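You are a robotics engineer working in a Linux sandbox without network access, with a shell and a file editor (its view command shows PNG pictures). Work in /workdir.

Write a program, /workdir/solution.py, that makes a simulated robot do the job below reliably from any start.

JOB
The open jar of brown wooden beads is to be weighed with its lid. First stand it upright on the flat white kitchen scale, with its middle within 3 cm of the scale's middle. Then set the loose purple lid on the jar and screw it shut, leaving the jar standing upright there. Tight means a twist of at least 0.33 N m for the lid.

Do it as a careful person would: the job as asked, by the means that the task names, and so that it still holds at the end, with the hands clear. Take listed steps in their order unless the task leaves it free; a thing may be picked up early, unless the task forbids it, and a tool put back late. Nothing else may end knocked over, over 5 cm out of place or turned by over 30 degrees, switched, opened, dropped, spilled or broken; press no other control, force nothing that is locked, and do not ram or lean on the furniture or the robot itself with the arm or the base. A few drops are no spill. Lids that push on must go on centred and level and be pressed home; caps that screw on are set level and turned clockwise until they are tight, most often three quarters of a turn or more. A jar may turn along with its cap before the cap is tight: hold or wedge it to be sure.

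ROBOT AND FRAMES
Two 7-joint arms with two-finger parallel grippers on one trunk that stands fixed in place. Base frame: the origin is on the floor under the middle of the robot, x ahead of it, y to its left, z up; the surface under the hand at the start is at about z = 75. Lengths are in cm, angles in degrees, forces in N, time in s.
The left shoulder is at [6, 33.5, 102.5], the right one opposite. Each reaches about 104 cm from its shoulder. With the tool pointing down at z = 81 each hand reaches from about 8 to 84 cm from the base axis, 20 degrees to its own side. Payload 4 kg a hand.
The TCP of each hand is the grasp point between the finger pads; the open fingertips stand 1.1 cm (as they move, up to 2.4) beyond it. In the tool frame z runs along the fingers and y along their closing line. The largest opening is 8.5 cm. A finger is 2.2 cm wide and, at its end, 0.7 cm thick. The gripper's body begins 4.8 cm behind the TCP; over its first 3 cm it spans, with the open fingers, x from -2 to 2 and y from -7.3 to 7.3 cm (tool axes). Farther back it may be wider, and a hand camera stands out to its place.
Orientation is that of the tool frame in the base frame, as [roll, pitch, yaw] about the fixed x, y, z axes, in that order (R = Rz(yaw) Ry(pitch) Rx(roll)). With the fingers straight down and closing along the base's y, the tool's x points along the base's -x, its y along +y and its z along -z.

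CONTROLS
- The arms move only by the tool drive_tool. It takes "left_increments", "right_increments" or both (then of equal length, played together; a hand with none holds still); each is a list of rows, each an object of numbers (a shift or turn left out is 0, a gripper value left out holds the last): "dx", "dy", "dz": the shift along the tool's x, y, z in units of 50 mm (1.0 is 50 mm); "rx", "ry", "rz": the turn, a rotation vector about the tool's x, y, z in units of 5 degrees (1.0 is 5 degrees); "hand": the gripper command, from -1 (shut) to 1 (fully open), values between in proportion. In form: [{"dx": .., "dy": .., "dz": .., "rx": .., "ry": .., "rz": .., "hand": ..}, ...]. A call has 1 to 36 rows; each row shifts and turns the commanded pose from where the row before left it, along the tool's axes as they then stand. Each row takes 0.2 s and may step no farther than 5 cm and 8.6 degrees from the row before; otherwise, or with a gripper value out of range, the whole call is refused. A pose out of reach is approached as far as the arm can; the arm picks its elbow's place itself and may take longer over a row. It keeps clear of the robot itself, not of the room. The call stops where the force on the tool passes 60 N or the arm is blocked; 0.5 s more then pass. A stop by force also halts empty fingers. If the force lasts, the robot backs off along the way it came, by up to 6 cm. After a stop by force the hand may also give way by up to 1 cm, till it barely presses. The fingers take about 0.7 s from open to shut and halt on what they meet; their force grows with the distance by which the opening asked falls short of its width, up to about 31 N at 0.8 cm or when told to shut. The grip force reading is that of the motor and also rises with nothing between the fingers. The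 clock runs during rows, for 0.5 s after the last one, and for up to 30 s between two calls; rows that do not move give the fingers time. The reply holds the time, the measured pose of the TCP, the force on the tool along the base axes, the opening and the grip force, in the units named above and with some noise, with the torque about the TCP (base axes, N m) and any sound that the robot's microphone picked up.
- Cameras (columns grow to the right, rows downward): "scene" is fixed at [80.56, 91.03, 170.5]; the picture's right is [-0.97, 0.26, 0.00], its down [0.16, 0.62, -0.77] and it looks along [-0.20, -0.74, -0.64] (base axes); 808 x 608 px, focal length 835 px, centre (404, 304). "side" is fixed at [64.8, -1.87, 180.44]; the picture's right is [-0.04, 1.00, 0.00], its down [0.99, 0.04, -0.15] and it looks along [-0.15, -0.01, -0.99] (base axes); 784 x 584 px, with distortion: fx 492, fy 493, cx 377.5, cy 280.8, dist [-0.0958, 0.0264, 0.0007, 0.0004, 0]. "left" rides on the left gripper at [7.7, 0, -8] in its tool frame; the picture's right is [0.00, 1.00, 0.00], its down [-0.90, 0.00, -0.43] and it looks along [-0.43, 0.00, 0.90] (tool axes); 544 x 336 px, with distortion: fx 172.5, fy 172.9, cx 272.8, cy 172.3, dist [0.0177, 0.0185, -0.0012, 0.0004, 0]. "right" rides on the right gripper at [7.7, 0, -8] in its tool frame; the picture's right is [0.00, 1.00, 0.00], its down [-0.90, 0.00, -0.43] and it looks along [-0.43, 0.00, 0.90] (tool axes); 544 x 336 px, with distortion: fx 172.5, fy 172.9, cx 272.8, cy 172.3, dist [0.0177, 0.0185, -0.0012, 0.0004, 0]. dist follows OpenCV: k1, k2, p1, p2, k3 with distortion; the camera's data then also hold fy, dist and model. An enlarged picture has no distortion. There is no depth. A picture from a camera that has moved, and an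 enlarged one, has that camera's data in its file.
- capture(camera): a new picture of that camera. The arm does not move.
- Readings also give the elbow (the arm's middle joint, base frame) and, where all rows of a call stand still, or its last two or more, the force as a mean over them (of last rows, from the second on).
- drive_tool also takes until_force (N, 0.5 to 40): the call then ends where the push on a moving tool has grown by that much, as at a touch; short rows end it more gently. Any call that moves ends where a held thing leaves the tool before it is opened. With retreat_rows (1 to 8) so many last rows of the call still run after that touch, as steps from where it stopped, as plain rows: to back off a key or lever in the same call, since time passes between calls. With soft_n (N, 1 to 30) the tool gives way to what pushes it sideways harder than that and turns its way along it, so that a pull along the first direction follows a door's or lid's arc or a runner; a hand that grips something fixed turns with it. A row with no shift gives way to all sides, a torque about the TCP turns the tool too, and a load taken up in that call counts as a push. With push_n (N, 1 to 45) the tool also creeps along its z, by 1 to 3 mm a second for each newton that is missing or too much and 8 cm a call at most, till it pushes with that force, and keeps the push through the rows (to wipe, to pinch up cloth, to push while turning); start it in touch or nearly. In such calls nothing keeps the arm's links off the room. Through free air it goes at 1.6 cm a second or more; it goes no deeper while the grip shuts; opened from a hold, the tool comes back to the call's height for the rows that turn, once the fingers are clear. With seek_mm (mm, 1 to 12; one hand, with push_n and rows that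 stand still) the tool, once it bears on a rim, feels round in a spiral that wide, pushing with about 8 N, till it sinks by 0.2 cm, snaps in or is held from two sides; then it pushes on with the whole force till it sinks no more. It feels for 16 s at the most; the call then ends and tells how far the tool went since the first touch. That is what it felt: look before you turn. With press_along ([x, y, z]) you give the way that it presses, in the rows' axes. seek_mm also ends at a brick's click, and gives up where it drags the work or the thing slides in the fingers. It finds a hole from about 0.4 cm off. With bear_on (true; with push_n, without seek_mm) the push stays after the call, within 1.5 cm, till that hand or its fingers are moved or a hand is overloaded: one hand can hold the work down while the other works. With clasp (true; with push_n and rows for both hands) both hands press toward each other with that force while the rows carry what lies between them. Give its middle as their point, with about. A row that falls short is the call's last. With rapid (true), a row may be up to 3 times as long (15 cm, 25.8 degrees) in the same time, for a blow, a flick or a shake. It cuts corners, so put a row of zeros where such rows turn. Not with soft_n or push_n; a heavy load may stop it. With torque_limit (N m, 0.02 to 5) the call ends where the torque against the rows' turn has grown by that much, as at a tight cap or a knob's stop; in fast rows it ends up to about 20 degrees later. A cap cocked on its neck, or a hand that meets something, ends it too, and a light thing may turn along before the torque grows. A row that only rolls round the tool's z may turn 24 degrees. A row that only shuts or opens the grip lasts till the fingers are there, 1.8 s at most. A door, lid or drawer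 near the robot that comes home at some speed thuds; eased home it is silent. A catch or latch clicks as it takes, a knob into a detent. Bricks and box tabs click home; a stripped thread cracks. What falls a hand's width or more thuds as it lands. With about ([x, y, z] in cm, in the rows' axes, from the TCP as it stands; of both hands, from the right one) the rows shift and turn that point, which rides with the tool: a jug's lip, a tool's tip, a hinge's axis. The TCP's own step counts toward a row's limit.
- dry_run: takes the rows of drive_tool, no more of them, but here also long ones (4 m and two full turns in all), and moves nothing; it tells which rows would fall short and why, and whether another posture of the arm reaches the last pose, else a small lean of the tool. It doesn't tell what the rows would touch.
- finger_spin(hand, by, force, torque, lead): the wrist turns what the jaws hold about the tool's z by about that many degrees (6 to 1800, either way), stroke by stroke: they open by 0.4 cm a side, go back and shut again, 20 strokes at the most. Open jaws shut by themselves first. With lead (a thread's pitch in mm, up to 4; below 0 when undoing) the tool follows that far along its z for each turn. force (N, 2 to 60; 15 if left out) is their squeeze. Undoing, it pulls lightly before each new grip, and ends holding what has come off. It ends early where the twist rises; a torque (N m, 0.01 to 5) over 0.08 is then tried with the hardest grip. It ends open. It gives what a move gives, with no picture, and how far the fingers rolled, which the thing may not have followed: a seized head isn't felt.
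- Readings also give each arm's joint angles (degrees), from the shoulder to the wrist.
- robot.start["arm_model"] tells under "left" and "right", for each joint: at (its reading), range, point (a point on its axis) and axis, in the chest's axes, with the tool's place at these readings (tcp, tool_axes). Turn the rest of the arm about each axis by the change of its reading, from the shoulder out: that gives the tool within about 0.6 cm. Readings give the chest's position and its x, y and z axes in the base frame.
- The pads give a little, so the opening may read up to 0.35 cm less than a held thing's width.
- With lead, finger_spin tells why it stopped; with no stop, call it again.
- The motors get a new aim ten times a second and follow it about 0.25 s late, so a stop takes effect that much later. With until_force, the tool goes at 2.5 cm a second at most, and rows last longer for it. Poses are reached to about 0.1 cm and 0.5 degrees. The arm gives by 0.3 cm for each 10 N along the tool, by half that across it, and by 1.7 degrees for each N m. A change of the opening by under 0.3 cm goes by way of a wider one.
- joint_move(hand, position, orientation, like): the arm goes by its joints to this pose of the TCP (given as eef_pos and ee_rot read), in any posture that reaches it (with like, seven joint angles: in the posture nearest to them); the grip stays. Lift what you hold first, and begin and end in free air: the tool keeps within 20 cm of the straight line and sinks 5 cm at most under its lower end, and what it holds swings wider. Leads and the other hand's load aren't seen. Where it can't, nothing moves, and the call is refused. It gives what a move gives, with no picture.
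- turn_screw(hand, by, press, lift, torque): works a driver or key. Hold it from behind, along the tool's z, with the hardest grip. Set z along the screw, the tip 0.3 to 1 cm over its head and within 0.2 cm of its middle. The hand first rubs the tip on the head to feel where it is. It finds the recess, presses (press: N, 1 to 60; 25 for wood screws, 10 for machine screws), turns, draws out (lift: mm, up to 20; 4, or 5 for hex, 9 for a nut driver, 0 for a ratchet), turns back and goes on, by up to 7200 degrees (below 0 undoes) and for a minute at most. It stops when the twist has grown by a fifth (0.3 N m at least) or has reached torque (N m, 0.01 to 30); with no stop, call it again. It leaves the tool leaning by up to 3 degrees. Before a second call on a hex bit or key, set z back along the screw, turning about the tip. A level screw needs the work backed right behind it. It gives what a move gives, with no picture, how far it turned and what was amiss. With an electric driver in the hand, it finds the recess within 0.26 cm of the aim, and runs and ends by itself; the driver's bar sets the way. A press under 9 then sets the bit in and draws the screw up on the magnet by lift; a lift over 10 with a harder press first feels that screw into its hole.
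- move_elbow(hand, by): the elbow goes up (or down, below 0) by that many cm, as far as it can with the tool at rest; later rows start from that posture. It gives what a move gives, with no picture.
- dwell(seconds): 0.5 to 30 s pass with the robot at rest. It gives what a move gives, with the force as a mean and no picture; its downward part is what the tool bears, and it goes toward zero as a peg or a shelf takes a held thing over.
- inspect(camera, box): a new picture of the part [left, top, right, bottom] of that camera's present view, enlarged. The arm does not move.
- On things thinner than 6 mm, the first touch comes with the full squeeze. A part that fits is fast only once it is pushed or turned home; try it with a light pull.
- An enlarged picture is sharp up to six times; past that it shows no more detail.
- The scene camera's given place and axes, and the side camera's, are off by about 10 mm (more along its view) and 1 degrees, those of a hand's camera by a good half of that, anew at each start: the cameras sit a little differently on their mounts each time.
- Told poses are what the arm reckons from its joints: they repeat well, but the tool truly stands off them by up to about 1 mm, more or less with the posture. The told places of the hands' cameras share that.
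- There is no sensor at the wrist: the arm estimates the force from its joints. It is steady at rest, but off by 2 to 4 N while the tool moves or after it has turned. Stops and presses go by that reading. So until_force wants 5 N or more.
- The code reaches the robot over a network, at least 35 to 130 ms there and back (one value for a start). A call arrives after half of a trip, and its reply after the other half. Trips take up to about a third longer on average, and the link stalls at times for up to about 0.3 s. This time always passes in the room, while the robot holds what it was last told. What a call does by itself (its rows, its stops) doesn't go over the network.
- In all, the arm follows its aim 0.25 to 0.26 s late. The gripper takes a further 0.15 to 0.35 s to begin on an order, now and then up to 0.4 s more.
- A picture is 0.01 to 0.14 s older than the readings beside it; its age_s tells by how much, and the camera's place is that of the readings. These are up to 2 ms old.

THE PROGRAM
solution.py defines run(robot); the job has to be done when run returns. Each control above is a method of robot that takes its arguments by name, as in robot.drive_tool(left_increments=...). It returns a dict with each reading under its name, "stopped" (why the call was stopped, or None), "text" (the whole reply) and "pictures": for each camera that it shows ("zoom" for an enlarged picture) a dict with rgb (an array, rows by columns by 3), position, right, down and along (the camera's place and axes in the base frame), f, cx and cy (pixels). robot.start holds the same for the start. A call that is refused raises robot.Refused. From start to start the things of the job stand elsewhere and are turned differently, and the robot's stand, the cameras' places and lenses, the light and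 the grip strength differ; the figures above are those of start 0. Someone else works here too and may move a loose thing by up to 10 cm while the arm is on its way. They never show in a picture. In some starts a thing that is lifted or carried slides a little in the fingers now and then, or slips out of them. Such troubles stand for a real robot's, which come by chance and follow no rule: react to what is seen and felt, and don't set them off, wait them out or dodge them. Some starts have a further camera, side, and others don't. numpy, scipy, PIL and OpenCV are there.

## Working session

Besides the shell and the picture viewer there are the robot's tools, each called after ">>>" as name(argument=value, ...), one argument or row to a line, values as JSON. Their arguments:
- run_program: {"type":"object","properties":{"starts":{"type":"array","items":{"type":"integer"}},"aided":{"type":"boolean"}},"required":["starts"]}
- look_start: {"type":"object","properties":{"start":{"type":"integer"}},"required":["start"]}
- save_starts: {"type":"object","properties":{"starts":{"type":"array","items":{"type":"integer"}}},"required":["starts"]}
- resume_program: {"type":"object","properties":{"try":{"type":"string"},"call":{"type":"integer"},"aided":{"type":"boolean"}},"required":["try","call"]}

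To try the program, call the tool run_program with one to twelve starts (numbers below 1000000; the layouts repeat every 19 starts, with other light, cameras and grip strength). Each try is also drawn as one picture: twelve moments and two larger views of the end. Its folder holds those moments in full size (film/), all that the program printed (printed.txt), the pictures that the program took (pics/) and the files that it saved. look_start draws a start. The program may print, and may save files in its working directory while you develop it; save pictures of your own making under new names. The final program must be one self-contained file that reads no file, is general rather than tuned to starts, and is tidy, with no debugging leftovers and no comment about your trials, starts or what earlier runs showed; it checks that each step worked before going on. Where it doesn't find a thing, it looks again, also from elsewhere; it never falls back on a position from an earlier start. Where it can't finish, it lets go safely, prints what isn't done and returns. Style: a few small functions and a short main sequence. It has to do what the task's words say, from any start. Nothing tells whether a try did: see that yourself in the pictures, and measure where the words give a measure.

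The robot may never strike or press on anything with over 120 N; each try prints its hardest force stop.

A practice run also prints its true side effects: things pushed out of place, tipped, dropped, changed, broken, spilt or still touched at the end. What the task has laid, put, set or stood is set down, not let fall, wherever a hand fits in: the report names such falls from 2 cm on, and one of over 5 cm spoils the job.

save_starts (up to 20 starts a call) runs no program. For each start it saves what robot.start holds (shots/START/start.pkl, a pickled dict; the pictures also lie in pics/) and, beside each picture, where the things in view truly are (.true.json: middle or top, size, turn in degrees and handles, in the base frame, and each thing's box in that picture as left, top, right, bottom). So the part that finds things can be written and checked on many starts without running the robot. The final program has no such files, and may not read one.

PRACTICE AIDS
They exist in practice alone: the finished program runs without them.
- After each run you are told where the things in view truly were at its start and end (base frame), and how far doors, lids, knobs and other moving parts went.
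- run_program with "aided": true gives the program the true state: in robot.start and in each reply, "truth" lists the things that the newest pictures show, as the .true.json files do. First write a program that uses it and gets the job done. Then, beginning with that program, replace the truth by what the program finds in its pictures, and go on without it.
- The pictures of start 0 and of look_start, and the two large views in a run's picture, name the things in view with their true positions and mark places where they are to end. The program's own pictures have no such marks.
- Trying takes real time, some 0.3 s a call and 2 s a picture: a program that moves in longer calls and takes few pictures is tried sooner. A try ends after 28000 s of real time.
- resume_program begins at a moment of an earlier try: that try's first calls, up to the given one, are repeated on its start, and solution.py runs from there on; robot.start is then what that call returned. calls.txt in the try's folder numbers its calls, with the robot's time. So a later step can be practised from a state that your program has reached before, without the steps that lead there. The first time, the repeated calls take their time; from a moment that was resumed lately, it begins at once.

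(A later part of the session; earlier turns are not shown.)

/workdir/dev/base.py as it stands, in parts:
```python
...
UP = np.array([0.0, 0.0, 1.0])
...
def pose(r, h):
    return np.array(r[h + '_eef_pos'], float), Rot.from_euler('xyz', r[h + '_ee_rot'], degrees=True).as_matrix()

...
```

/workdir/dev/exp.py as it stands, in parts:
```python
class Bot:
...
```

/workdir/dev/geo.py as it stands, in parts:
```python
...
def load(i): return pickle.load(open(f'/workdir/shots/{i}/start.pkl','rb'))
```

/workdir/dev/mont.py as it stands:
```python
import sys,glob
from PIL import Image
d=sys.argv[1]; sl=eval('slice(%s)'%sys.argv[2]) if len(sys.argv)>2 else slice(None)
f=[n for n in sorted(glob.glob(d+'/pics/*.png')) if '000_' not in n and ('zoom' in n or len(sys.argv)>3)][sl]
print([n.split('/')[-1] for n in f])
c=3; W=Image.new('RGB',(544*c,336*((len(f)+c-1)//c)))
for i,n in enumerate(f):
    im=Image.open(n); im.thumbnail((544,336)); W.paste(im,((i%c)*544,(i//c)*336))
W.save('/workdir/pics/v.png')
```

```bash
cd /workdir; grep -v "'bead jar'" runs/006_start0/printed.txt | cut -c1-150 | sed 's/ q \[.*//' | head -95; python3 dev/mont.py runs/006_start0 -6,None
```

```text
== rest t 61.9  
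    l [82.57, 6.22, 89.29] az -21.8 lean 35.2 F [-1.45, -2.95, 7.29] T [0.64, 0.6, 0.61] w 5.0 30.1
    r [82.77, 5.25, 81.89] az 65.2 lean 79.9 F [-0.87, -0.01, 0.06] T [0.01, 0.0, -0.21] w 5.92 31.1
== go t 66.3 STOP stopped in row 19 (left hand): the force on the tool changed by as much as was asked; the commanded pose now lies on the row's line,
    l [82.61, 6.23, 87.81] az -21.8 lean 35.2 F [1.6, 1.6, 1.1] T [-0.05, 0.33, -0.19] w 5.0 29.9
    | stopped in row 19 (left hand): the force on the tool changed by as much as was asked; the commanded pose now lies on the row's line, as far alon
== rest t 67.8  
    l [82.62, 6.23, 87.81] az -21.8 lean 35.2 F [1.36, 1.48, 0.86] T [-0.02, 0.35, -0.19] w 5.0 30.0
    r [82.77, 5.26, 81.89] az 65.1 lean 79.9 F [-0.9, 0.72, 0.17] T [-0.07, -0.03, -0.33] w 5.92 31.0
    truth {'name': 'lid', 'centre': [83.1, 6.0, 86.0], 'yaw': -50.0, 'tilt': 0, 'foot_top_z': [85.2, 86.8]}
== stroke 0 t 71.6  
    l [82.99, 6.52, 87.77] az -69.9 lean 35.2 F [-1.7, -0.4, -1.0] T [0.04, -0.34, 0.12] w 5.0 29.3
    r [82.79, 5.25, 81.89] az 65.0 lean 79.9 F [-1.6, 0.3, 0.3] T [0.23, -0.1, -0.25] w 5.92 30.5
== rest t 73.1  
    l [82.98, 6.54, 87.77] az -69.9 lean 35.1 F [-2.21, -0.58, -1.07] T [-0.03, -0.35, 0.09] w 5.0 29.8
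    r [82.78, 5.27, 81.89] az 65.1 lean 79.8 F [-0.92, 0.02, 0.39] T [0.16, -0.07, -0.26] w 5.92 30.6
    truth {'name': 'lid', 'centre': [83.2, 6.1, 85.9], 'yaw': -98.0, 'tilt': 0, 'foot_top_z': [85.2, 86.7]}
== open t 74.5  
    l [82.99, 6.54, 87.78] az -69.9 lean 35.1 F [-2.27, 0.04, -0.98] T [-0.09, -0.37, 0.0] w 6.33 0.0
    r [82.77, 5.26, 81.89] az 65.2 lean 79.9 F [-0.64, -0.04, 0.44] T [0.13, -0.13, -0.19] w 5.92 31.1
== back t 76.6  
    l [82.62, 6.17, 87.88] az -22.2 lean 35.0 F [-0.3, -2.1, -0.6] T [0.23, -0.13, 0.14] w 6.33 0.1
== grip t 78.5  
    l [82.56, 6.25, 87.75] az -22.0 lean 35.0 F [-1.4, -0.21, -1.45] T [0.02, -0.17, 0.14] w 5.04 30.8
    r [82.78, 5.23, 81.89] az 65.1 lean 79.9 F [-0.53, 0.15, 0.16] T [0.12, -0.01, -0.2] w 5.92 30.7
== stroke 1 t 82.6  
    l [82.92, 6.57, 87.73] az -69.9 lean 35.0 F [-1.8, 1.8, -1.3] T [-0.25, -0.25, -0.03] w 5.04 30.9
    r [82.78, 5.23, 81.91] az 65.1 lean 79.9 F [-1.2, 0.1, 0.8] T [0.12, -0.12, -0.36] w 5.92 30.7
== rest t 84.1  
    l [82.91, 6.56, 87.74] az -69.9 lean 34.9 F [-1.81, 2.27, -1.19] T [-0.28, -0.23, -0.05] w 5.04 30.2
    r [82.78, 5.22, 81.92] az 65.1 lean 80.0 F [-1.12, -0.41, 0.65] T [0.09, -0.14, -0.34] w 5.92 30.7
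    truth {'name': 'lid', 'centre': [83.1, 6.0, 85.9], 'yaw': -146.0, 'tilt': 0, 'foot_top_z': [85.2, 86.7]}
== open t 85.3  
    l [82.92, 6.56, 87.88] az -69.9 lean 35.0 F [-0.25, 2.46, -2.65] T [-0.47, -0.07, -0.28] w 6.33 0.0
    r [82.75, 5.25, 81.89] az 65.1 lean 79.9 F [-1.39, -0.18, 0.3] T [0.12, -0.15, -0.34] w 5.92 30.7
== back t 87.3  
    l [82.62, 6.37, 87.77] az -21.7 lean 35.1 F [-0.5, 0.6, 1.3] T [-0.03, -0.03, -0.09] w 6.33 0.1
== grip t 89.1  
    l [82.6, 6.25, 87.82] az -21.7 lean 35.1 F [-1.28, -0.23, 0.88] T [-0.01, -0.09, -0.08] w 5.04 31.0
    r [82.77, 5.26, 81.89] az 65.1 lean 79.9 F [-1.67, 0.78, -0.47] T [0.06, -0.2, -0.3] w 5.92 31.1
== stroke 2 t 92.8  
    l [83.0, 6.54, 87.79] az -69.7 lean 34.9 F [-1.1, -1.2, -2.1] T [0.01, -0.31, 0.14] w 5.04 30.7
    r [82.82, 5.23, 81.9] az 65.0 lean 79.8 F [0.2, 0.1, -0.5] T [0.21, 0.02, -0.23] w 5.92 30.6
== rest t 94.4  
    l [82.99, 6.57, 87.79] az -69.7 lean 34.9 F [-1.44, -1.06, -2.41] T [-0.1, -0.24, -0.05] w 5.04 30.3
    r [82.8, 5.26, 81.9] az 65.1 lean 79.8 F [0.86, -0.23, -0.46] T [0.23, 0.05, -0.18] w 5.92 31.4
    truth {'name': 'lid', 'centre': [83.2, 6.0, 85.9], 'yaw': 166.0, 'tilt': 0, 'foot_top_z': [85.1, 86.6]}
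== open t 95.6  
    l [83.0, 6.57, 87.79] az -69.7 lean 34.9 F [2.08, -1.3, -1.31] T [0.28, 0.14, -0.13] w 6.36 0.0
    r [82.75, 5.28, 81.89] az 65.1 lean 79.9 F [0.9, -0.15, -0.74] T [0.09, -0.15, -0.06] w 5.92 30.6
== back t 97.7  
    l [82.63, 6.25, 87.79] az -22.0 lean 35.0 F [1.2, 0.3, -0.5] T [0.04, 0.07, -0.03] w 6.36 0.0
== grip t 99.5  
    l [82.62, 6.23, 87.81] az -21.9 lean 35.0 F [0.84, 0.38, -0.26] T [0.08, -0.06, 0.02] w 5.04 30.8
    r [82.77, 5.25, 81.89] az 65.1 lean 79.9 F [0.13, 0.13, -1.07] T [0.15, -0.09, -0.13] w 5.92 30.7
== stroke 3 t 103.2  
    l [82.98, 6.56, 87.75] az -69.9 lean 35.1 F [2.6, -2.7, -0.6] T [0.14, 0.31, -0.07] w 5.04 30.8
    r [82.79, 5.26, 81.89] az 65.0 lean 79.8 F [-1.0, 1.7, -0.5] T [0.16, -0.24, -0.26] w 5.92 30.8
== rest t 104.8  
    l [82.97, 6.57, 87.76] az -69.8 lean 35.1 F [2.49, -2.48, -0.18] T [0.13, 0.3, -0.11] w 5.04 30.6
    r [82.78, 5.27, 81.89] az 65.1 lean 79.8 F [-0.92, 1.41, -0.45] T [0.12, -0.23, -0.26] w 5.92 30.9
    truth {'name': 'lid', 'centre': [83.2, 6.1, 85.8], 'yaw': 119.0, 'tilt': 0, 'foot_top_z': [85.0, 86.5]}
== open t 106.0  
    l [82.99, 6.59, 87.82] az -69.8 lean 35.1 F [0.89, -1.36, -0.67] T [0.07, 0.03, -0.04] w 6.36 0.0
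    r [82.77, 5.27, 81.89] az 65.1 lean 79.9 F [-0.88, 1.01, -0.53] T [0.17, -0.22, -0.15] w 5.92 30.8
== back t 108.1  
    l [82.54, 6.29, 87.82] az -22.0 lean 35.1 F [-0.2, -1.6, -0.7] T [0.01, -0.03, 0.15] w 6.36 0.0
== grip t 109.9  
    l [82.55, 6.3, 87.87] az -21.9 lean 35.1 F [0.05, -0.81, -1.24] T [-0.06, 0.04, 0.01] w 5.08 30.3
    r [82.77, 5.26, 81.89] az 65.1 lean 79.9 F [-0.2, -0.23, -0.6] T [0.19, -0.22, -0.07] w 5.92 30.8
== stroke 4 t 113.7  
    l [83.0, 6.62, 87.82] az -70.1 lean 35.0 F [-0.7, -0.3, 0.9] T [0.1, -0.01, -0.02] w 5.08 30.6
    r [82.82, 5.24, 81.9] az 65.0 lean 79.9 F [0.4, -0.5, -0.4] T [0.19, -0.1, -0.24] w 5.92 30.9
== rest t 115.2  
    l [82.98, 6.63, 87.81] az -70.0 lean 35.0 F [-1.95, -0.41, 0.86] T [0.03, 0.02, 0.03] w 5.08 30.6
    r [82.81, 5.25, 81.89] az 65.1 lean 79.9 F [1.0, -0.82, -0.41] T [0.23, -0.05, -0.25] w 5.92 30.9
    truth {'name': 'lid', 'centre': [83.2, 6.0, 85.7], 'yaw': 71.0, 'tilt': 0, 'foot_top_z': [85.0, 86.5]}
== open t 116.2  
    l [82.99, 6.64, 87.83] az -70.0 lean 35.0 F [-0.88, -0.9, 0.24] T [0.09, -0.19, 0.11] w 6.36 0.0
    r [82.72, 5.29, 81.92] az 65.2 lean 79.9 F [-0.16, -0.71, -0.67] T [0.2, -0.14, -0.22] w 5.92 31.3
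== back t 118.3  
    l [82.58, 6.22, 87.85] az -21.9 lean 35.2 F [-0.1, 0.2, 0.4] T [-0.03, -0.05, -0.06] w 6.36 0.0
== grip t 119.9  
    l [82.57, 6.25, 87.87] az -21.8 lean 35.2 F [0.45, 0.75, 0.13] T [-0.1, 0.03, -0.15] w 5.08 30.5
    r [82.78, 5.24, 81.9] az 65.1 lean 79.9 F [-0.57, -0.32, -0.92] T [0.24, -0.14, -0.24] w 5.92 30.9
== stroke 5 t 122.5 STOP stopped in row 7 (left hand): the torque grew by the amount asked; the commanded pose is now the measured one
    l [82.71, 6.45, 87.84] az -40.1 lean 35.2 F [-2.6, -0.9, 1.6] T [0.17, -0.18, 0.15] w 5.08 30.2
    r [82.81, 5.27, 81.9] az 64.4 lean 79.8 F [-0.2, 0.5, -0.6] T [0.11, -0.1, -0.07] w 5.92 31.1
    | stopped in row 7 (left hand): the torque grew by the amount asked; the commanded pose is now the measured one
== rest t 124.0  
    l [82.72, 6.46, 87.84] az -40.1 lean 35.2 F [-3.04, -0.6, 1.71] T [0.14, -0.24, 0.18] w 5.08 31.1
    r [82.82, 5.27, 81.9] az 64.4 lean 79.8 F [-0.2, 0.42, -0.5] T [0.2, -0.03, 0.0] w 5.92 30.6
    truth {'name': 'lid', 'centre': [83.2, 6.1, 85.7], 'yaw': 53.0, 'tilt': 0, 'foot_top_z': [85.0, 86.5]}
['069_zoom.png', '077_zoom.png', '084_zoom.png', '092_zoom.png', '099_zoom.png', '106_zoom.png']
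```

View /workdir/pics/v.png

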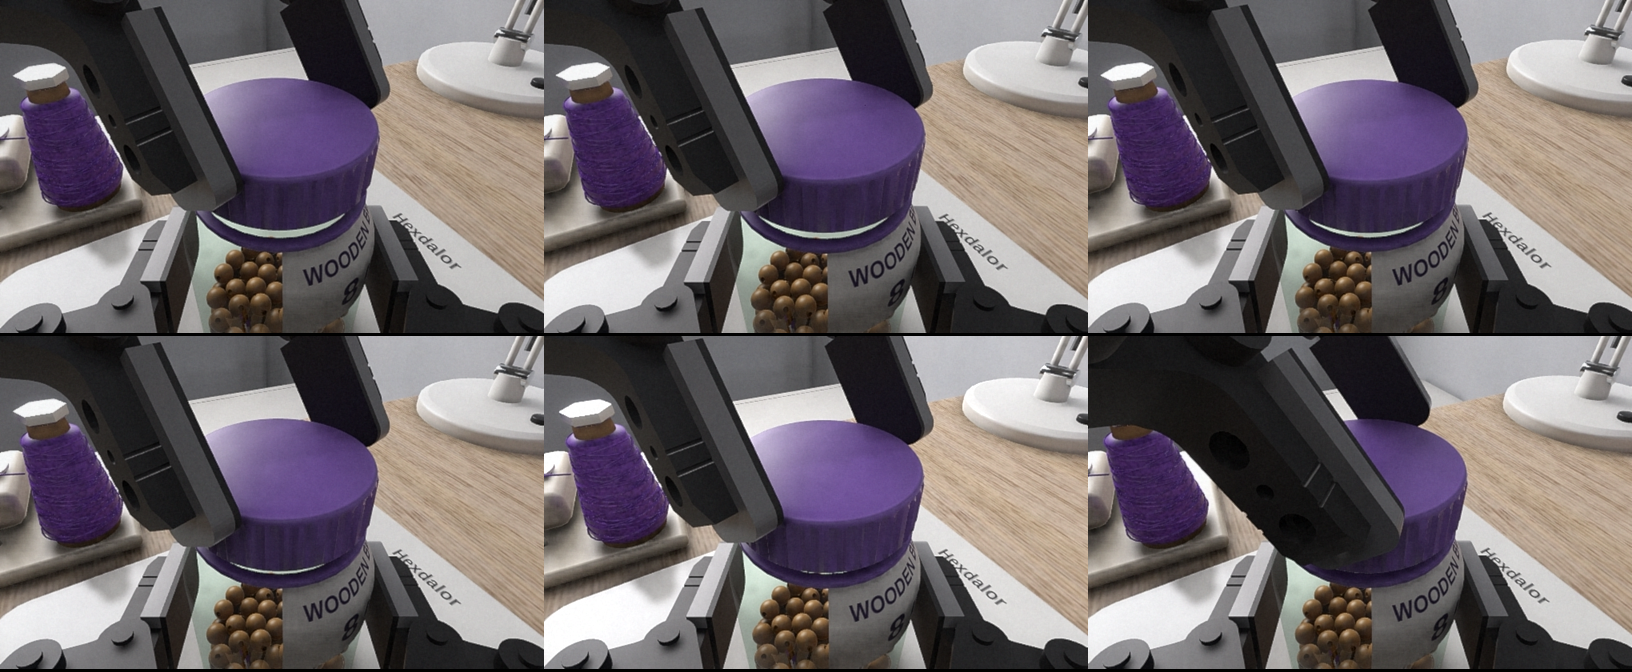

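```bash
cd /workdir; tail -7 runs/006_start0/calls.txt; cat >> dev/exp.py <<'E'

def turn_rows(R, deg, n, sink=0.0):
    a = R.T @ UP
    r = a * deg / n / 5; d = -a * sink / n / 5
    return [dict(zip(('dx', 'dy', 'dz', 'rx', 'ry', 'rz'), map(float, [*d, *r]))) for _ in range(n)]

def azim(R): return np.degrees(np.arctan2(R[1, 1], R[0, 1])) + 90
E
cat dev/base.py dev/exp.py > solution.py; cat >> solution.py <<'E'

def run(robot):
    b = Bot(robot)
    ring = np.array([83.15, 6, 85.0])
    r = b.r
    for k in range(19):
        p, R = pose(r, 'left')
        about = [float(a) for a in R.T @ (ring - p)]
        r = robot.drive_tool(left_increments=turn_rows(R, -2.5, 3), about=about)
        txt = [l for l in r['text'].split('\n') if not l.startswith(('left', 'right', 'chest', 'clock'))]
        T = [robot.dwell(seconds=0.5) for _ in range(2)]
        r = T[-1]
        c = robot.capture(camera='right')
        y = [(t['yaw'], t['tilt']) for t in c['truth'] if t['name'] in ('bead jar', 'lid')]
        print(k, 'azL %.1f azR %.1f' % (azim(pose(r, 'left')[1]), azim(pose(r, 'right')[1])), 'TL', [t['left_ft_torque'][2] for t in T], 'TR', [t['right_ft_torque'][2] for t in T], y, r['left_gripper_width'], txt)
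E
```

```text
79 115.2 s inspect
80 116.2 s drive_tool
81 118.3 s drive_tool
82 119.9 s drive_tool
83 122.5 s drive_tool
84 124.0 s dwell
85 124.1 s inspect
```

>>> resume_program(
  try="006_start0",
  call=82,
  aided=true,
)

```text
start 0: the program ran to its end; ended at 184 s after 76 calls; force stops 0; side effects: bead jar is still touched; bead jar/cap is still touched; picture: runs/007_start0/film.png
truly, at the start (base frame, cm): bead jar middle [42.9, -4.8, 79.6], turned 62.0 degrees; kitchen scale middle [83.0, 6.0, 75.9], turned -86.0 degrees; winder crank middle [60.3, 24.5, 80.2], turned to 0.0 degrees (shut 0.0, open 360.0); lid middle [58.0, 0.0, 75.7], turned -90.0 degrees; winder spool middle [70.4, 24.5, 80.7], turned to 0.0 degrees (shut 0.0, open 360.0); index card middle [73.0, -15.0, 75.1], turned -85.0 degrees; kitchen scale tare button middle [74.8, -0.1, 76.9], slid to -0.0 (shut 0.0, open 0.2)
truly, at the end (base frame, cm): bead jar middle [83.2, 6.0, 81.5], turned 36.0 degrees; kitchen scale middle [83.0, 6.0, 75.9], turned -86.0 degrees; lid middle [83.2, 6.0, 85.7], turned 34.0 degrees; kitchen scale tare button middle [74.8, -0.1, 76.9], slid to -0.0 (shut 0.0, open 0.2); winder spool middle [70.4, 24.5, 80.7], turned to 0.0 degrees (shut 0.0, open 360.0); glue pot switch middle [99.4, -10.0, 77.0], turned to 12.0 degrees (shut 12.0, open -12.0); index card middle [73.0, -15.0, 75.1], turned -85.0 degrees; rubber stamp middle [88.0, -18.0, 78.9], turned -82.0 degrees; glue pot middle [106.0, -10.0, 77.8], turned -90.0 degrees; winder crank middle [60.3, 24.5, 80.2], turned to 0.0 degrees (shut 0.0, open 360.0); desk lamp middle [107.6, 19.0, 97.8], turned -78.0 degrees; desk lamp switch middle [115.6, 15.9, 77.2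], slid to -0.0 (shut 0.0, open 0.2); glue pot cord middle [122.8, -7.6, 77.1]; desk lamp cord middle [126.1, 8.4, 77.5]; ink pad middle [110.0, -31.0, 75.8], turned -90.0 degrees
truly, parts that move: winder crank turns from 0 (shut) to 360 (open) degrees: 0 at the start, 0 to 0 on the way, 0 at the end; winder spool turns from 0 (shut) to 360 (open) degrees: 0 at the start, 0 to 0 on the way, 0 at the end; kitchen scale tare button slides from 0 (shut) to 2 (open) mm: -0 at the start, -0 to -0 on the way, -0 at the end; glue pot switch turns from 12 (shut) to -12 (open) degrees: 12 at the start, 12 to 12 on the way, 12 at the end; desk lamp switch slides from 0 (shut) to 2 (open) mm: -0 at the start, -0 to -0 on the way, -0 at the end
0 azL -24.3 azR 65.0 TL [-0.04, -0.04] TR [-0.28, -0.26] [(42.0, 0), (68.0, 0)] 5.08 []
1 azL -26.7 azR 65.0 TL [0.0, -0.08] TR [-0.15, -0.03] [(42.0, 0), (66.0, 0)] 5.08 []
2 azL -29.2 azR 64.9 TL [0.07, 0.0] TR [-0.36, -0.19] [(42.0, 0), (64.0, 0)] 5.08 []
3 azL -31.5 azR 64.9 TL [0.17, 0.04] TR [-0.34, -0.25] [(42.0, 0), (61.0, 0)] 5.08 []
4 azL -34.3 azR 64.8 TL [0.19, 0.24] TR [-0.34, -0.47] [(41.0, 0), (59.0, 0)] 5.08 []
5 azL -36.4 azR 64.6 TL [0.37, 0.26] TR [-0.42, -0.35] [(41.0, 0), (56.0, 0)] 5.08 []
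6 azL -38.8 azR 64.4 TL [0.41, 0.48] TR [-0.35, -0.34] [(41.0, 0), (54.0, 0)] 5.08 []
7 azL -41.1 azR 64.4 TL [0.48, 0.45] TR [-0.53, -0.64] [(41.0, 0), (52.0, 0)] 5.08 []
8 azL -43.5 azR 64.3 TL [0.33, 0.36] TR [-0.61, -0.72] [(41.0, 0), (49.0, 0)] 5.08 []
9 azL -45.7 azR 64.2 TL [0.56, 0.55] TR [-0.72, -0.78] [(41.0, 0), (47.0, 0)] 5.08 []
10 azL -48.3 azR 64.2 TL [0.52, 0.59] TR [-0.86, -0.68] [(41.0, 0), (45.0, 0)] 5.08 []
11 azL -50.9 azR 64.1 TL [0.47, 0.49] TR [-0.79, -0.82] [(41.0, 0), (42.0, 0)] 5.08 []
12 azL -53.2 azR 64.1 TL [0.4, 0.4] TR [-0.74, -0.74] [(41.0, 0), (40.0, 0)] 5.08 []
13 azL -54.9 azR 63.3 TL [0.87, 0.77] TR [-1.24, -1.24] [(40.0, 0), (38.0, 0)] 5.08 []
14 azL -57.8 azR 63.6 TL [0.63, 0.61] TR [-1.16, -1.16] [(40.0, 0), (38.0, 0)] 5.04 []
15 azL -60.2 azR 63.4 TL [0.91, 0.89] TR [-1.02, -1.0] [(40.0, 0), (38.0, 0)] 5.0 []
16 azL -62.5 azR 63.3 TL [0.9, 0.86] TR [-1.19, -1.19] [(39.0, 0), (38.0, 0)] 5.0 []
17 azL -64.9 azR 63.3 TL [0.91, 0.9] TR [-1.19, -1.18] [(38.0, 0), (36.0, 0)] 5.0 []
18 azL -67.3 azR 63.3 TL [1.04, 1.01] TR [-1.21, -1.17] [(36.0, 0), (34.0, 0)] 5.0 []
```

```bash
cd /workdir; cat > dev/vis.py <<'E'
import numpy as np, cv2
from collections import namedtuple
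from scipy.optimize import least_squares
from scipy.spatial.transform import Rotation as Rot
UP = np.array([0.0, 0.0, 1.0])
Round = namedtuple('Round', 'name radius thick top hollow')
LID = Round('lid', 2.53, 1.5, 1.5, False)
RING = Round('jar', 2.53, 0.25, 8.0, True)

def spokes(count):
    angles = np.arange(count) * 2 * np.pi / count
    return np.column_stack([np.cos(angles), np.sin(angles)])

def project(pic, points):
    offset = np.asarray(points) - pic['position']
    depth = np.maximum(offset @ pic['along'], 1e-3)
    x, y = offset @ pic['right'] / depth, offset @ pic['down'] / depth
    k1, k2 = pic.get('dist', (0, 0))[:2]
    r2 = np.minimum(x * x + y * y, 4.0)
    gain = 1 + k1 * r2 + k2 * r2 * r2
    return np.stack([pic['cx'] + pic['f'] * x * gain, pic['cy'] + pic.get('fy', pic['f']) * y * gain], -1)

def sample(image, pixels):
    pixels = np.clip(pixels, -1e4, 1e4).astype(np.float32)
    return cv2.remap(image, pixels[..., 0], pixels[..., 1], cv2.INTER_LINEAR, borderValue=np.nan)

def purple(pic):
    rgb = cv2.GaussianBlur(pic['rgb'].astype(np.float32), (0, 0), 0.8)
    return (rgb[..., 2] - rgb[..., 1]) / (rgb.mean(-1) + 40)

NORMALS = spokes(90)
CIRCLE = np.column_stack([spokes(120), np.zeros(120)])

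def silhouette(pic, shape, place):
    rim = CIRCLE * shape.radius
    body = Rot.from_rotvec([*place[3:], 0]).apply(np.vstack([rim, rim - shape.thick * UP]))
    pixels = project(pic, place[:3] + body)
    return pixels[np.argmax(NORMALS @ pixels.T, axis=1)]

def fit_round(pic, shape, centre, free_tilt=False, dbg=None):
    tint = purple(pic)
    place = np.array([*centre, 0.0, 0.0])
    scale = pic['f'] / ((centre - pic['position']) @ pic['along'])
    for reach in (0.7, 0.35, 0.2, 0.2):
        steps = np.arange(-reach * scale - 2, reach * scale + 2, 0.5)
        outline = silhouette(pic, shape, place)
        profile = sample(tint, outline[:, None] + steps[:, None] * NORMALS[:, None])
        fall = np.nan_to_num(profile[:, :-6] - profile[:, 6:])
        near_peak = np.abs(np.arange(fall.shape[1]) - fall.argmax(1)[:, None]) <= 4
        weight = np.maximum(fall, 0) ** 2 * near_peak + 1e-12
        edge = (outline * NORMALS).sum(1) + weight @ steps[3:-3] / weight.sum(1)
        clear = fall.max(1) > 0.04
        def misfit(p):
            return ((silhouette(pic, shape, p) * NORMALS).sum(1) - edge) / scale
        place = least_squares(lambda p: np.r_[misfit(p) * clear, p[3:] * (0.05 if free_tilt else 50)], place, loss='cauchy', f_scale=reach / 8, diff_step=None).x
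    if dbg is not None: dbg.update(mis=misfit(place), clear=clear, pts=silhouette(pic, shape, place) - misfit(place)[:, None] * scale * NORMALS, fall=fall.max(1))
    return place, np.mean(clear & (np.abs(misfit(place)) < 0.03 + 0.7 / scale))
E
cat > dev/t4.py <<'E'
import sys,glob,pickle,time; sys.path.insert(0,'dev')
from vis import *
from base import pose
np.set_printoptions(precision=3,suppress=True,linewidth=150)
for f in sorted(glob.glob('runs/003_start0/snap_0[123]*.pkl'))+sorted(glob.glob('runs/005_start0/snap*.pkl')):
    s=pickle.load(open(f,'rb')); T={t['name']:t for t in s['truth']}
    for sh in ([LID] if '_lid' in f else [RING] if '_ring' in f else [LID]):
        t=T['lid' if sh is LID else 'bead jar']; c=np.array([*t['centre'][:2],t['foot_top_z'][0]+sh.top])
        for ft in ((False,True) if s['hand']=='right' else (False,)):
            d={}; t0=time.time(); p,q=fit_round(s['pic'],sh,c,ft,d)
            P,R=pose(s['r'],s['hand'])
            print(f[5:8],f.split('/')[-1][5:-4].ljust(20),'err',p[:3]-c,'tool',R.T@(p[:3]-c),'tilt',np.degrees(p[3:]).round(1),'q %.2f rng %.1f mad %.3f fall %.2f t %.2f'%(q,np.linalg.norm(c-s['pic']['position']),np.median(np.abs(d['mis'])),np.median(d['fall']),time.time()-t0))
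E
python3 dev/t4.py
```

```text
003 01_right_ring        err [ 0.185  0.408 -0.847] tool [-0.758  0.146  0.567] tilt [-0.  0.] q 0.81 rng 29.8 mad 0.012 fall 0.32 t 0.04
003 01_right_ring        err [ 0.19   0.291 -0.83 ] tool [-0.762  0.162  0.45 ] tilt [-5.9 -1.2] q 0.78 rng 29.8 mad 0.022 fall 0.33 t 0.03
003 02_right_ring        err [ 0.474  1.417 -1.072] tool [-0.82   0.358  1.606] tilt [-0. -0.] q 0.64 rng 16.4 mad 0.029 fall 0.28 t 0.04
003 02_right_ring        err [ 0.413  1.135 -0.968] tool [-0.764  0.32   1.307] tilt [-2.2 -1.1] q 0.80 rng 16.4 mad 0.012 fall 0.27 t 0.04
003 03_right_ring        err [ 0.225  0.459 -0.521] tool [-0.429  0.181  0.562] tilt [-0.  0.] q 0.77 rng 9.5 mad 0.024 fall 0.32 t 0.03
003 03_right_ring        err [ 0.219  0.373 -0.529] tool [-0.452  0.183  0.479] tilt [-4.7  0.8] q 0.88 rng 9.5 mad 0.014 fall 0.32 t 0.02
005 01_right_ringheld    err [ 0.181  0.411 -0.516] tool [-0.433  0.142  0.511] tilt [-0.  0.] q 0.77 rng 9.2 mad 0.019 fall 0.31 t 0.03
005 01_right_ringheld    err [ 0.18   0.344 -0.538] tool [-0.466  0.148  0.448] tilt [-4.6  0.6] q 0.87 rng 9.2 mad 0.014 fall 0.32 t 0.03
005 02_right_ring        err [ 0.372  0.49  -0.611] tool [-0.497  0.127  0.699] tilt [-0.  0.] q 0.77 rng 9.1 mad 0.024 fall 0.31 t 0.03
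005 02_right_ring        err [ 0.319  0.408 -0.505] tool [-0.409  0.114  0.585] tilt [-1.5  1.3] q 0.89 rng 9.1 mad 0.009 fall 0.31 t 0.02
005 03_right_ring        err [ 0.843  1.17  -1.025] tool [-0.761  0.261  1.576] tilt [-0. -0.] q 0.81 rng 15.1 mad 0.018 fall 0.31 t 0.03
005 03_right_ring        err [ 0.327  0.443 -0.586] tool [-0.482  0.105  0.635] tilt [-2.5  1.2] q 0.93 rng 15.1 mad 0.010 fall 0.30 t 0.03
005 04_left_lid          err [ 0.168  0.531 -0.52 ] tool [-0.75  -0.071  0.112] tilt [0. 0.] q 1.00 rng 23.9 mad 0.006 fall 0.31 t 0.02
005 05_left_lid          err [ 0.155  0.541 -0.584] tool [-0.794 -0.057  0.152] tilt [0. 0.] q 1.00 rng 16.1 mad 0.006 fall 0.31 t 0.02
005 06_left_lid          err [-0.236  0.698 -0.333] tool [-0.769 -0.146  0.202] tilt [-0.  0.] q 0.92 rng 15.6 mad 0.005 fall 0.21 t 0.02
005 07_left_lid          err [-0.46   0.442 -0.573] tool [-0.823 -0.204  0.124] tilt [ 0. -0.] q 1.00 rng 16.0 mad 0.005 fall 0.31 t 0.02
005 08_left_lid          err [-0.194  0.569 -0.599] tool [-0.826 -0.118  0.154] tilt [ 0. -0.] q 1.00 rng 16.0 mad 0.006 fall 0.31 t 0.02
005 09_left_lid          err [-0.202  0.574 -0.574] tool [-0.82  -0.11   0.124] tilt [ 0. -0.] q 1.00 rng 12.3 mad 0.008 fall 0.30 t 0.02
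005 10_left_lidgripped   err [-0.162  0.568 -0.599] tool [-0.812 -0.145  0.163] tilt [ 0. -0.] q 1.00 rng 12.0 mad 0.010 fall 0.27 t 0.02
005 11_left_lidheld      err [-0.244  0.556 -0.648] tool [-0.865 -0.068  0.186] tilt [0. 0.] q 1.00 rng 12.0 mad 0.008 fall 0.31 t 0.02
005 12_left_ring         err [-0.58   0.485 -0.668] tool [-0.973 -0.23   0.132] tilt [-0. -0.] q 1.00 rng 17.9 mad 0.007 fall 0.30 t 0.02
005 13_right_ring        err [ 0.378  0.497 -0.623] tool [-0.506  0.136  0.709] tilt [-0.  0.] q 0.72 rng 9.6 mad 0.021 fall 0.31 t 0.03
005 13_right_ring        err [ 0.304  0.388 -0.491] tool [-0.398  0.115  0.559] tilt [-1.6  1.3] q 0.90 rng 9.6 mad 0.010 fall 0.30 t 0.02
005 14_right_both        err [ 0.445  0.457 -0.362] tool [-0.25   0.213  0.656] tilt [-0.  0.] q 0.62 rng 7.8 mad 0.019 fall 0.22 t 0.02
005 14_right_both        err [ 0.438  0.444 -0.346] tool [-0.237  0.211  0.638] tilt [-0.7  0.6] q 0.63 rng 7.8 mad 0.012 fall 0.22 t 0.02
```

```bash
cd /workdir; cat > dev/t5.py <<'E'
import sys,glob,pickle,time; sys.path.insert(0,'dev')
import vis
from vis import *
from base import pose
from PIL import Image
np.set_printoptions(precision=3,suppress=True,linewidth=150)
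F=sorted(glob.glob('runs/003_start0/snap_0[123]*.pkl'))+[f for f in sorted(glob.glob('runs/005_start0/snap*.pkl')) if '_ring' in f]
for th in (0.1,0.15,0.2,0.25,0.3):
    out=[]
    for f in F:
        s=pickle.load(open(f,'rb')); t={t['name']:t for t in s['truth']}['bead jar']
        sh=RING._replace(thick=th); c=np.array([*t['centre'][:2],t['foot_top_z'][0]+sh.top-.5]); d={}
        p,q=fit_round(s['pic'],sh,c,False,d); out.append('%.2f/%.3f'%(q,np.median(np.abs(d['mis']))))
    print(th,*out)
ims=[]
for f in F[1:3]+F[5:7]:
    s=pickle.load(open(f,'rb')); t={t['name']:t for t in s['truth']}['bead jar']
    sh=RING._replace(thick=.2); c=np.array([*t['centre'][:2],t['foot_top_z'][0]+sh.top-.5]); d={}
    p,q=fit_round(s['pic'],sh,c,False,d)
    im=cv2.resize(s['pic']['rgb'],None,fx=3,fy=3,interpolation=cv2.INTER_CUBIC)
    for u in d['pts']: cv2.circle(im,tuple(np.round(u*3+1).astype(int)),1,(255,0,0),-1)
    for u in silhouette(s['pic'],sh,p): cv2.circle(im,tuple(np.round(u*3+1).astype(int)),1,(0,255,0),-1)
    m=(project(s['pic'],p[:3])*3).astype(int); ims.append(np.array(Image.fromarray(im).crop((m[0]-330,m[1]-290,m[0]+330,m[1]+290))))
Image.fromarray(np.vstack([np.hstack(ims[:2]),np.hstack(ims[2:])])).save('pics/v.png')
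E
python3 dev/t5.py
```

```text
0.1 0.78/0.006 0.82/0.015 0.73/0.011 0.81/0.013 0.88/0.008 0.86/0.008 0.99/0.010 0.89/0.009
0.15 0.79/0.006 0.83/0.014 0.76/0.014 0.82/0.014 0.88/0.013 0.93/0.011 0.99/0.009 0.89/0.017
0.2 0.81/0.009 0.79/0.013 0.78/0.019 0.78/0.015 0.86/0.021 0.81/0.024 1.00/0.009 0.84/0.021
0.25 0.82/0.012 0.78/0.013 0.77/0.023 0.77/0.019 0.77/0.024 0.76/0.033 1.00/0.008 0.69/0.023
0.3 0.82/0.017 0.76/0.017 0.72/0.025 0.74/0.023 0.69/0.026 0.61/0.043 1.00/0.008 0.69/0.028
```

View /workdir/pics/v.png

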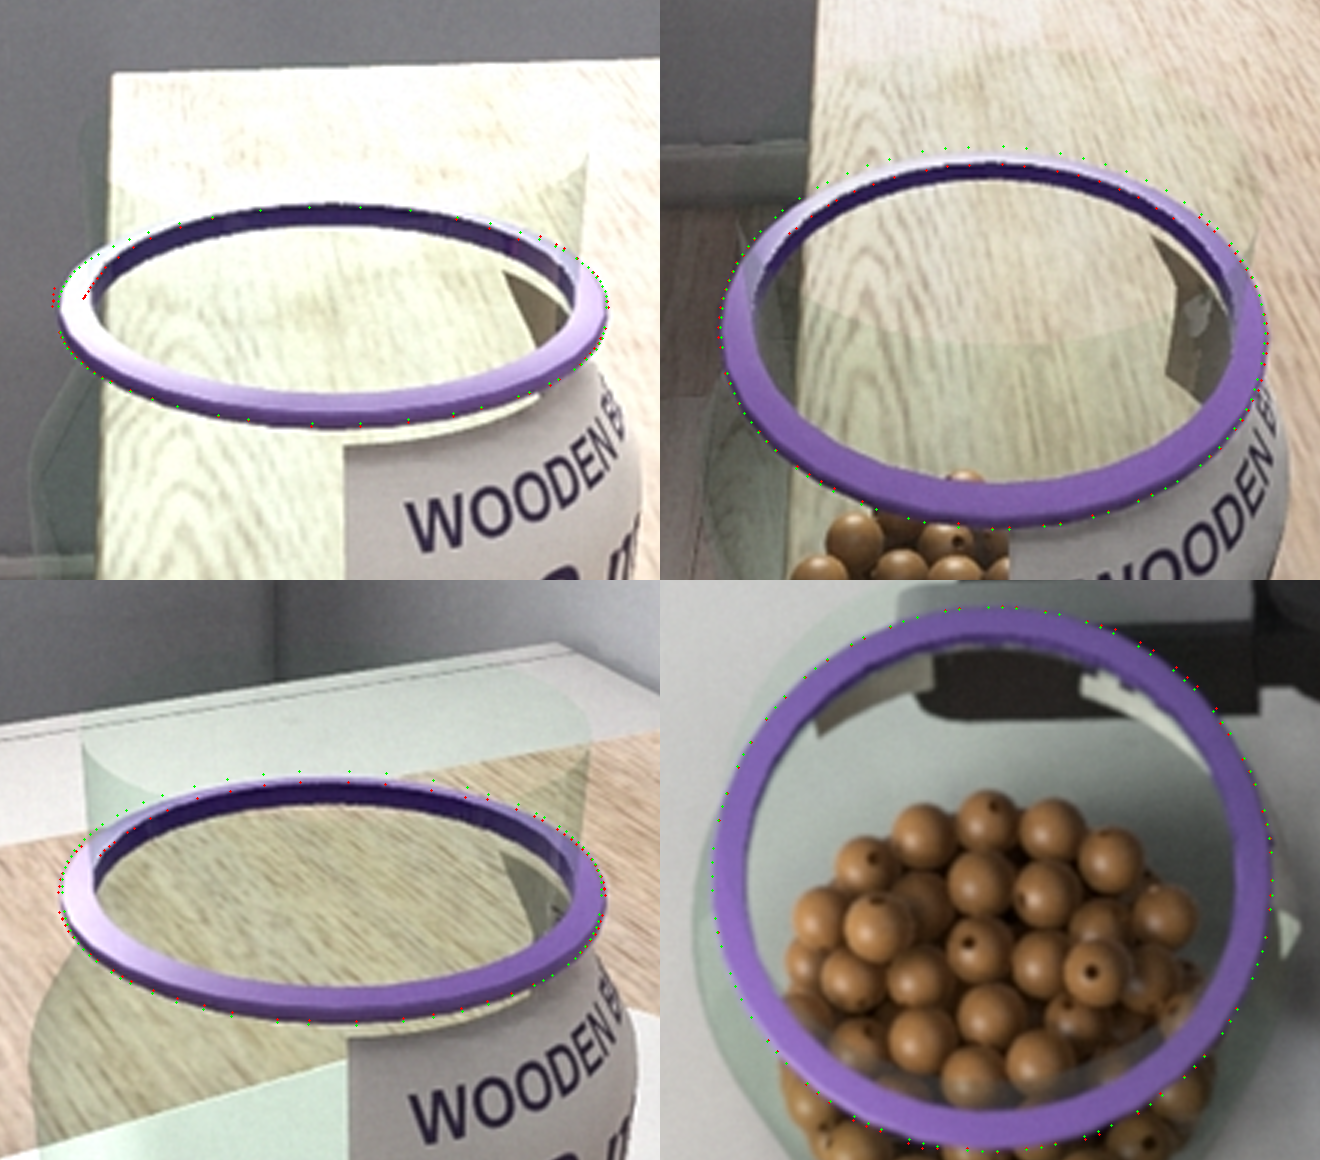

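>>> save_starts(
  starts=[19,20,21,22,23,24,25,26,27,28,29,30,31,32,33,34,35,36,37,38],
)

```text
shots/19: start.pkl, pics/000_scene.true.json, pics/000_right.true.json, pics/000_left.true.json, pics/000_side.true.json
shots/20: start.pkl, pics/000_scene.true.json, pics/000_right.true.json, pics/000_left.true.json, pics/000_side.true.json
shots/21: start.pkl, pics/000_scene.true.json, pics/000_right.true.json, pics/000_left.true.json, pics/000_side.true.json
shots/22: start.pkl, pics/000_scene.true.json, pics/000_right.true.json, pics/000_left.true.json, pics/000_side.true.json
shots/23: start.pkl, pics/000_scene.true.json, pics/000_right.true.json, pics/000_left.true.json, pics/000_side.true.json
shots/24: start.pkl, pics/000_scene.true.json, pics/000_right.true.json, pics/000_left.true.json, pics/000_side.true.json
shots/25: start.pkl, pics/000_scene.true.json, pics/000_right.true.json, pics/000_left.true.json, pics/000_side.true.json
shots/26: start.pkl, pics/000_scene.true.json, pics/000_right.true.json, pics/000_left.true.json, pics/000_side.true.json
shots/27: start.pkl, pics/000_scene.true.json, pics/000_right.true.json, pics/000_left.true.json, pics/000_side.true.json
shots/28: start.pkl, pics/000_scene.true.json, pics/000_right.true.json, pics/000_left.true.json, pics/000_side.true.json
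shots/29: start.pkl, pics/000_scene.true.json, pics/000_right.true.json, pics/000_left.true.json, pics/000_side.true.json
shots/30: start.pkl, pics/000_scene.true.json, pics/000_right.true.json, pics/000_left.true.json, pics/000_side.true.json
shots/31: start.pkl, pics/000_scene.true.json, pics/000_right.true.json, pics/000_left.true.json, pics/000_side.true.json
shots/32: start.pkl, pics/000_scene.true.json, pics/000_right.true.json, pics/000_left.true.json, pics/000_side.true.json
shots/33: start.pkl, pics/000_scene.true.json, pics/000_right.true.json, pics/000_left.true.json, pics/000_side.true.json
shots/34: start.pkl, pics/000_scene.true.json, pics/000_right.true.json, pics/000_left.true.json, pics/000_side.true.json
shots/35: start.pkl, pics/000_scene.true.json, pics/000_right.true.json, pics/000_left.true.json, pics/000_side.true.json
shots/36: start.pkl, pics/000_scene.true.json, pics/000_right.true.json, pics/000_left.true.json, pics/000_side.true.json
shots/37: start.pkl, pics/000_scene.true.json, pics/000_right.true.json, pics/000_left.true.json, pics/000_side.true.json
shots/38: start.pkl, pics/000_scene.true.json, pics/000_right.true.json, pics/000_left.true.json, pics/000_side.true.json
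```

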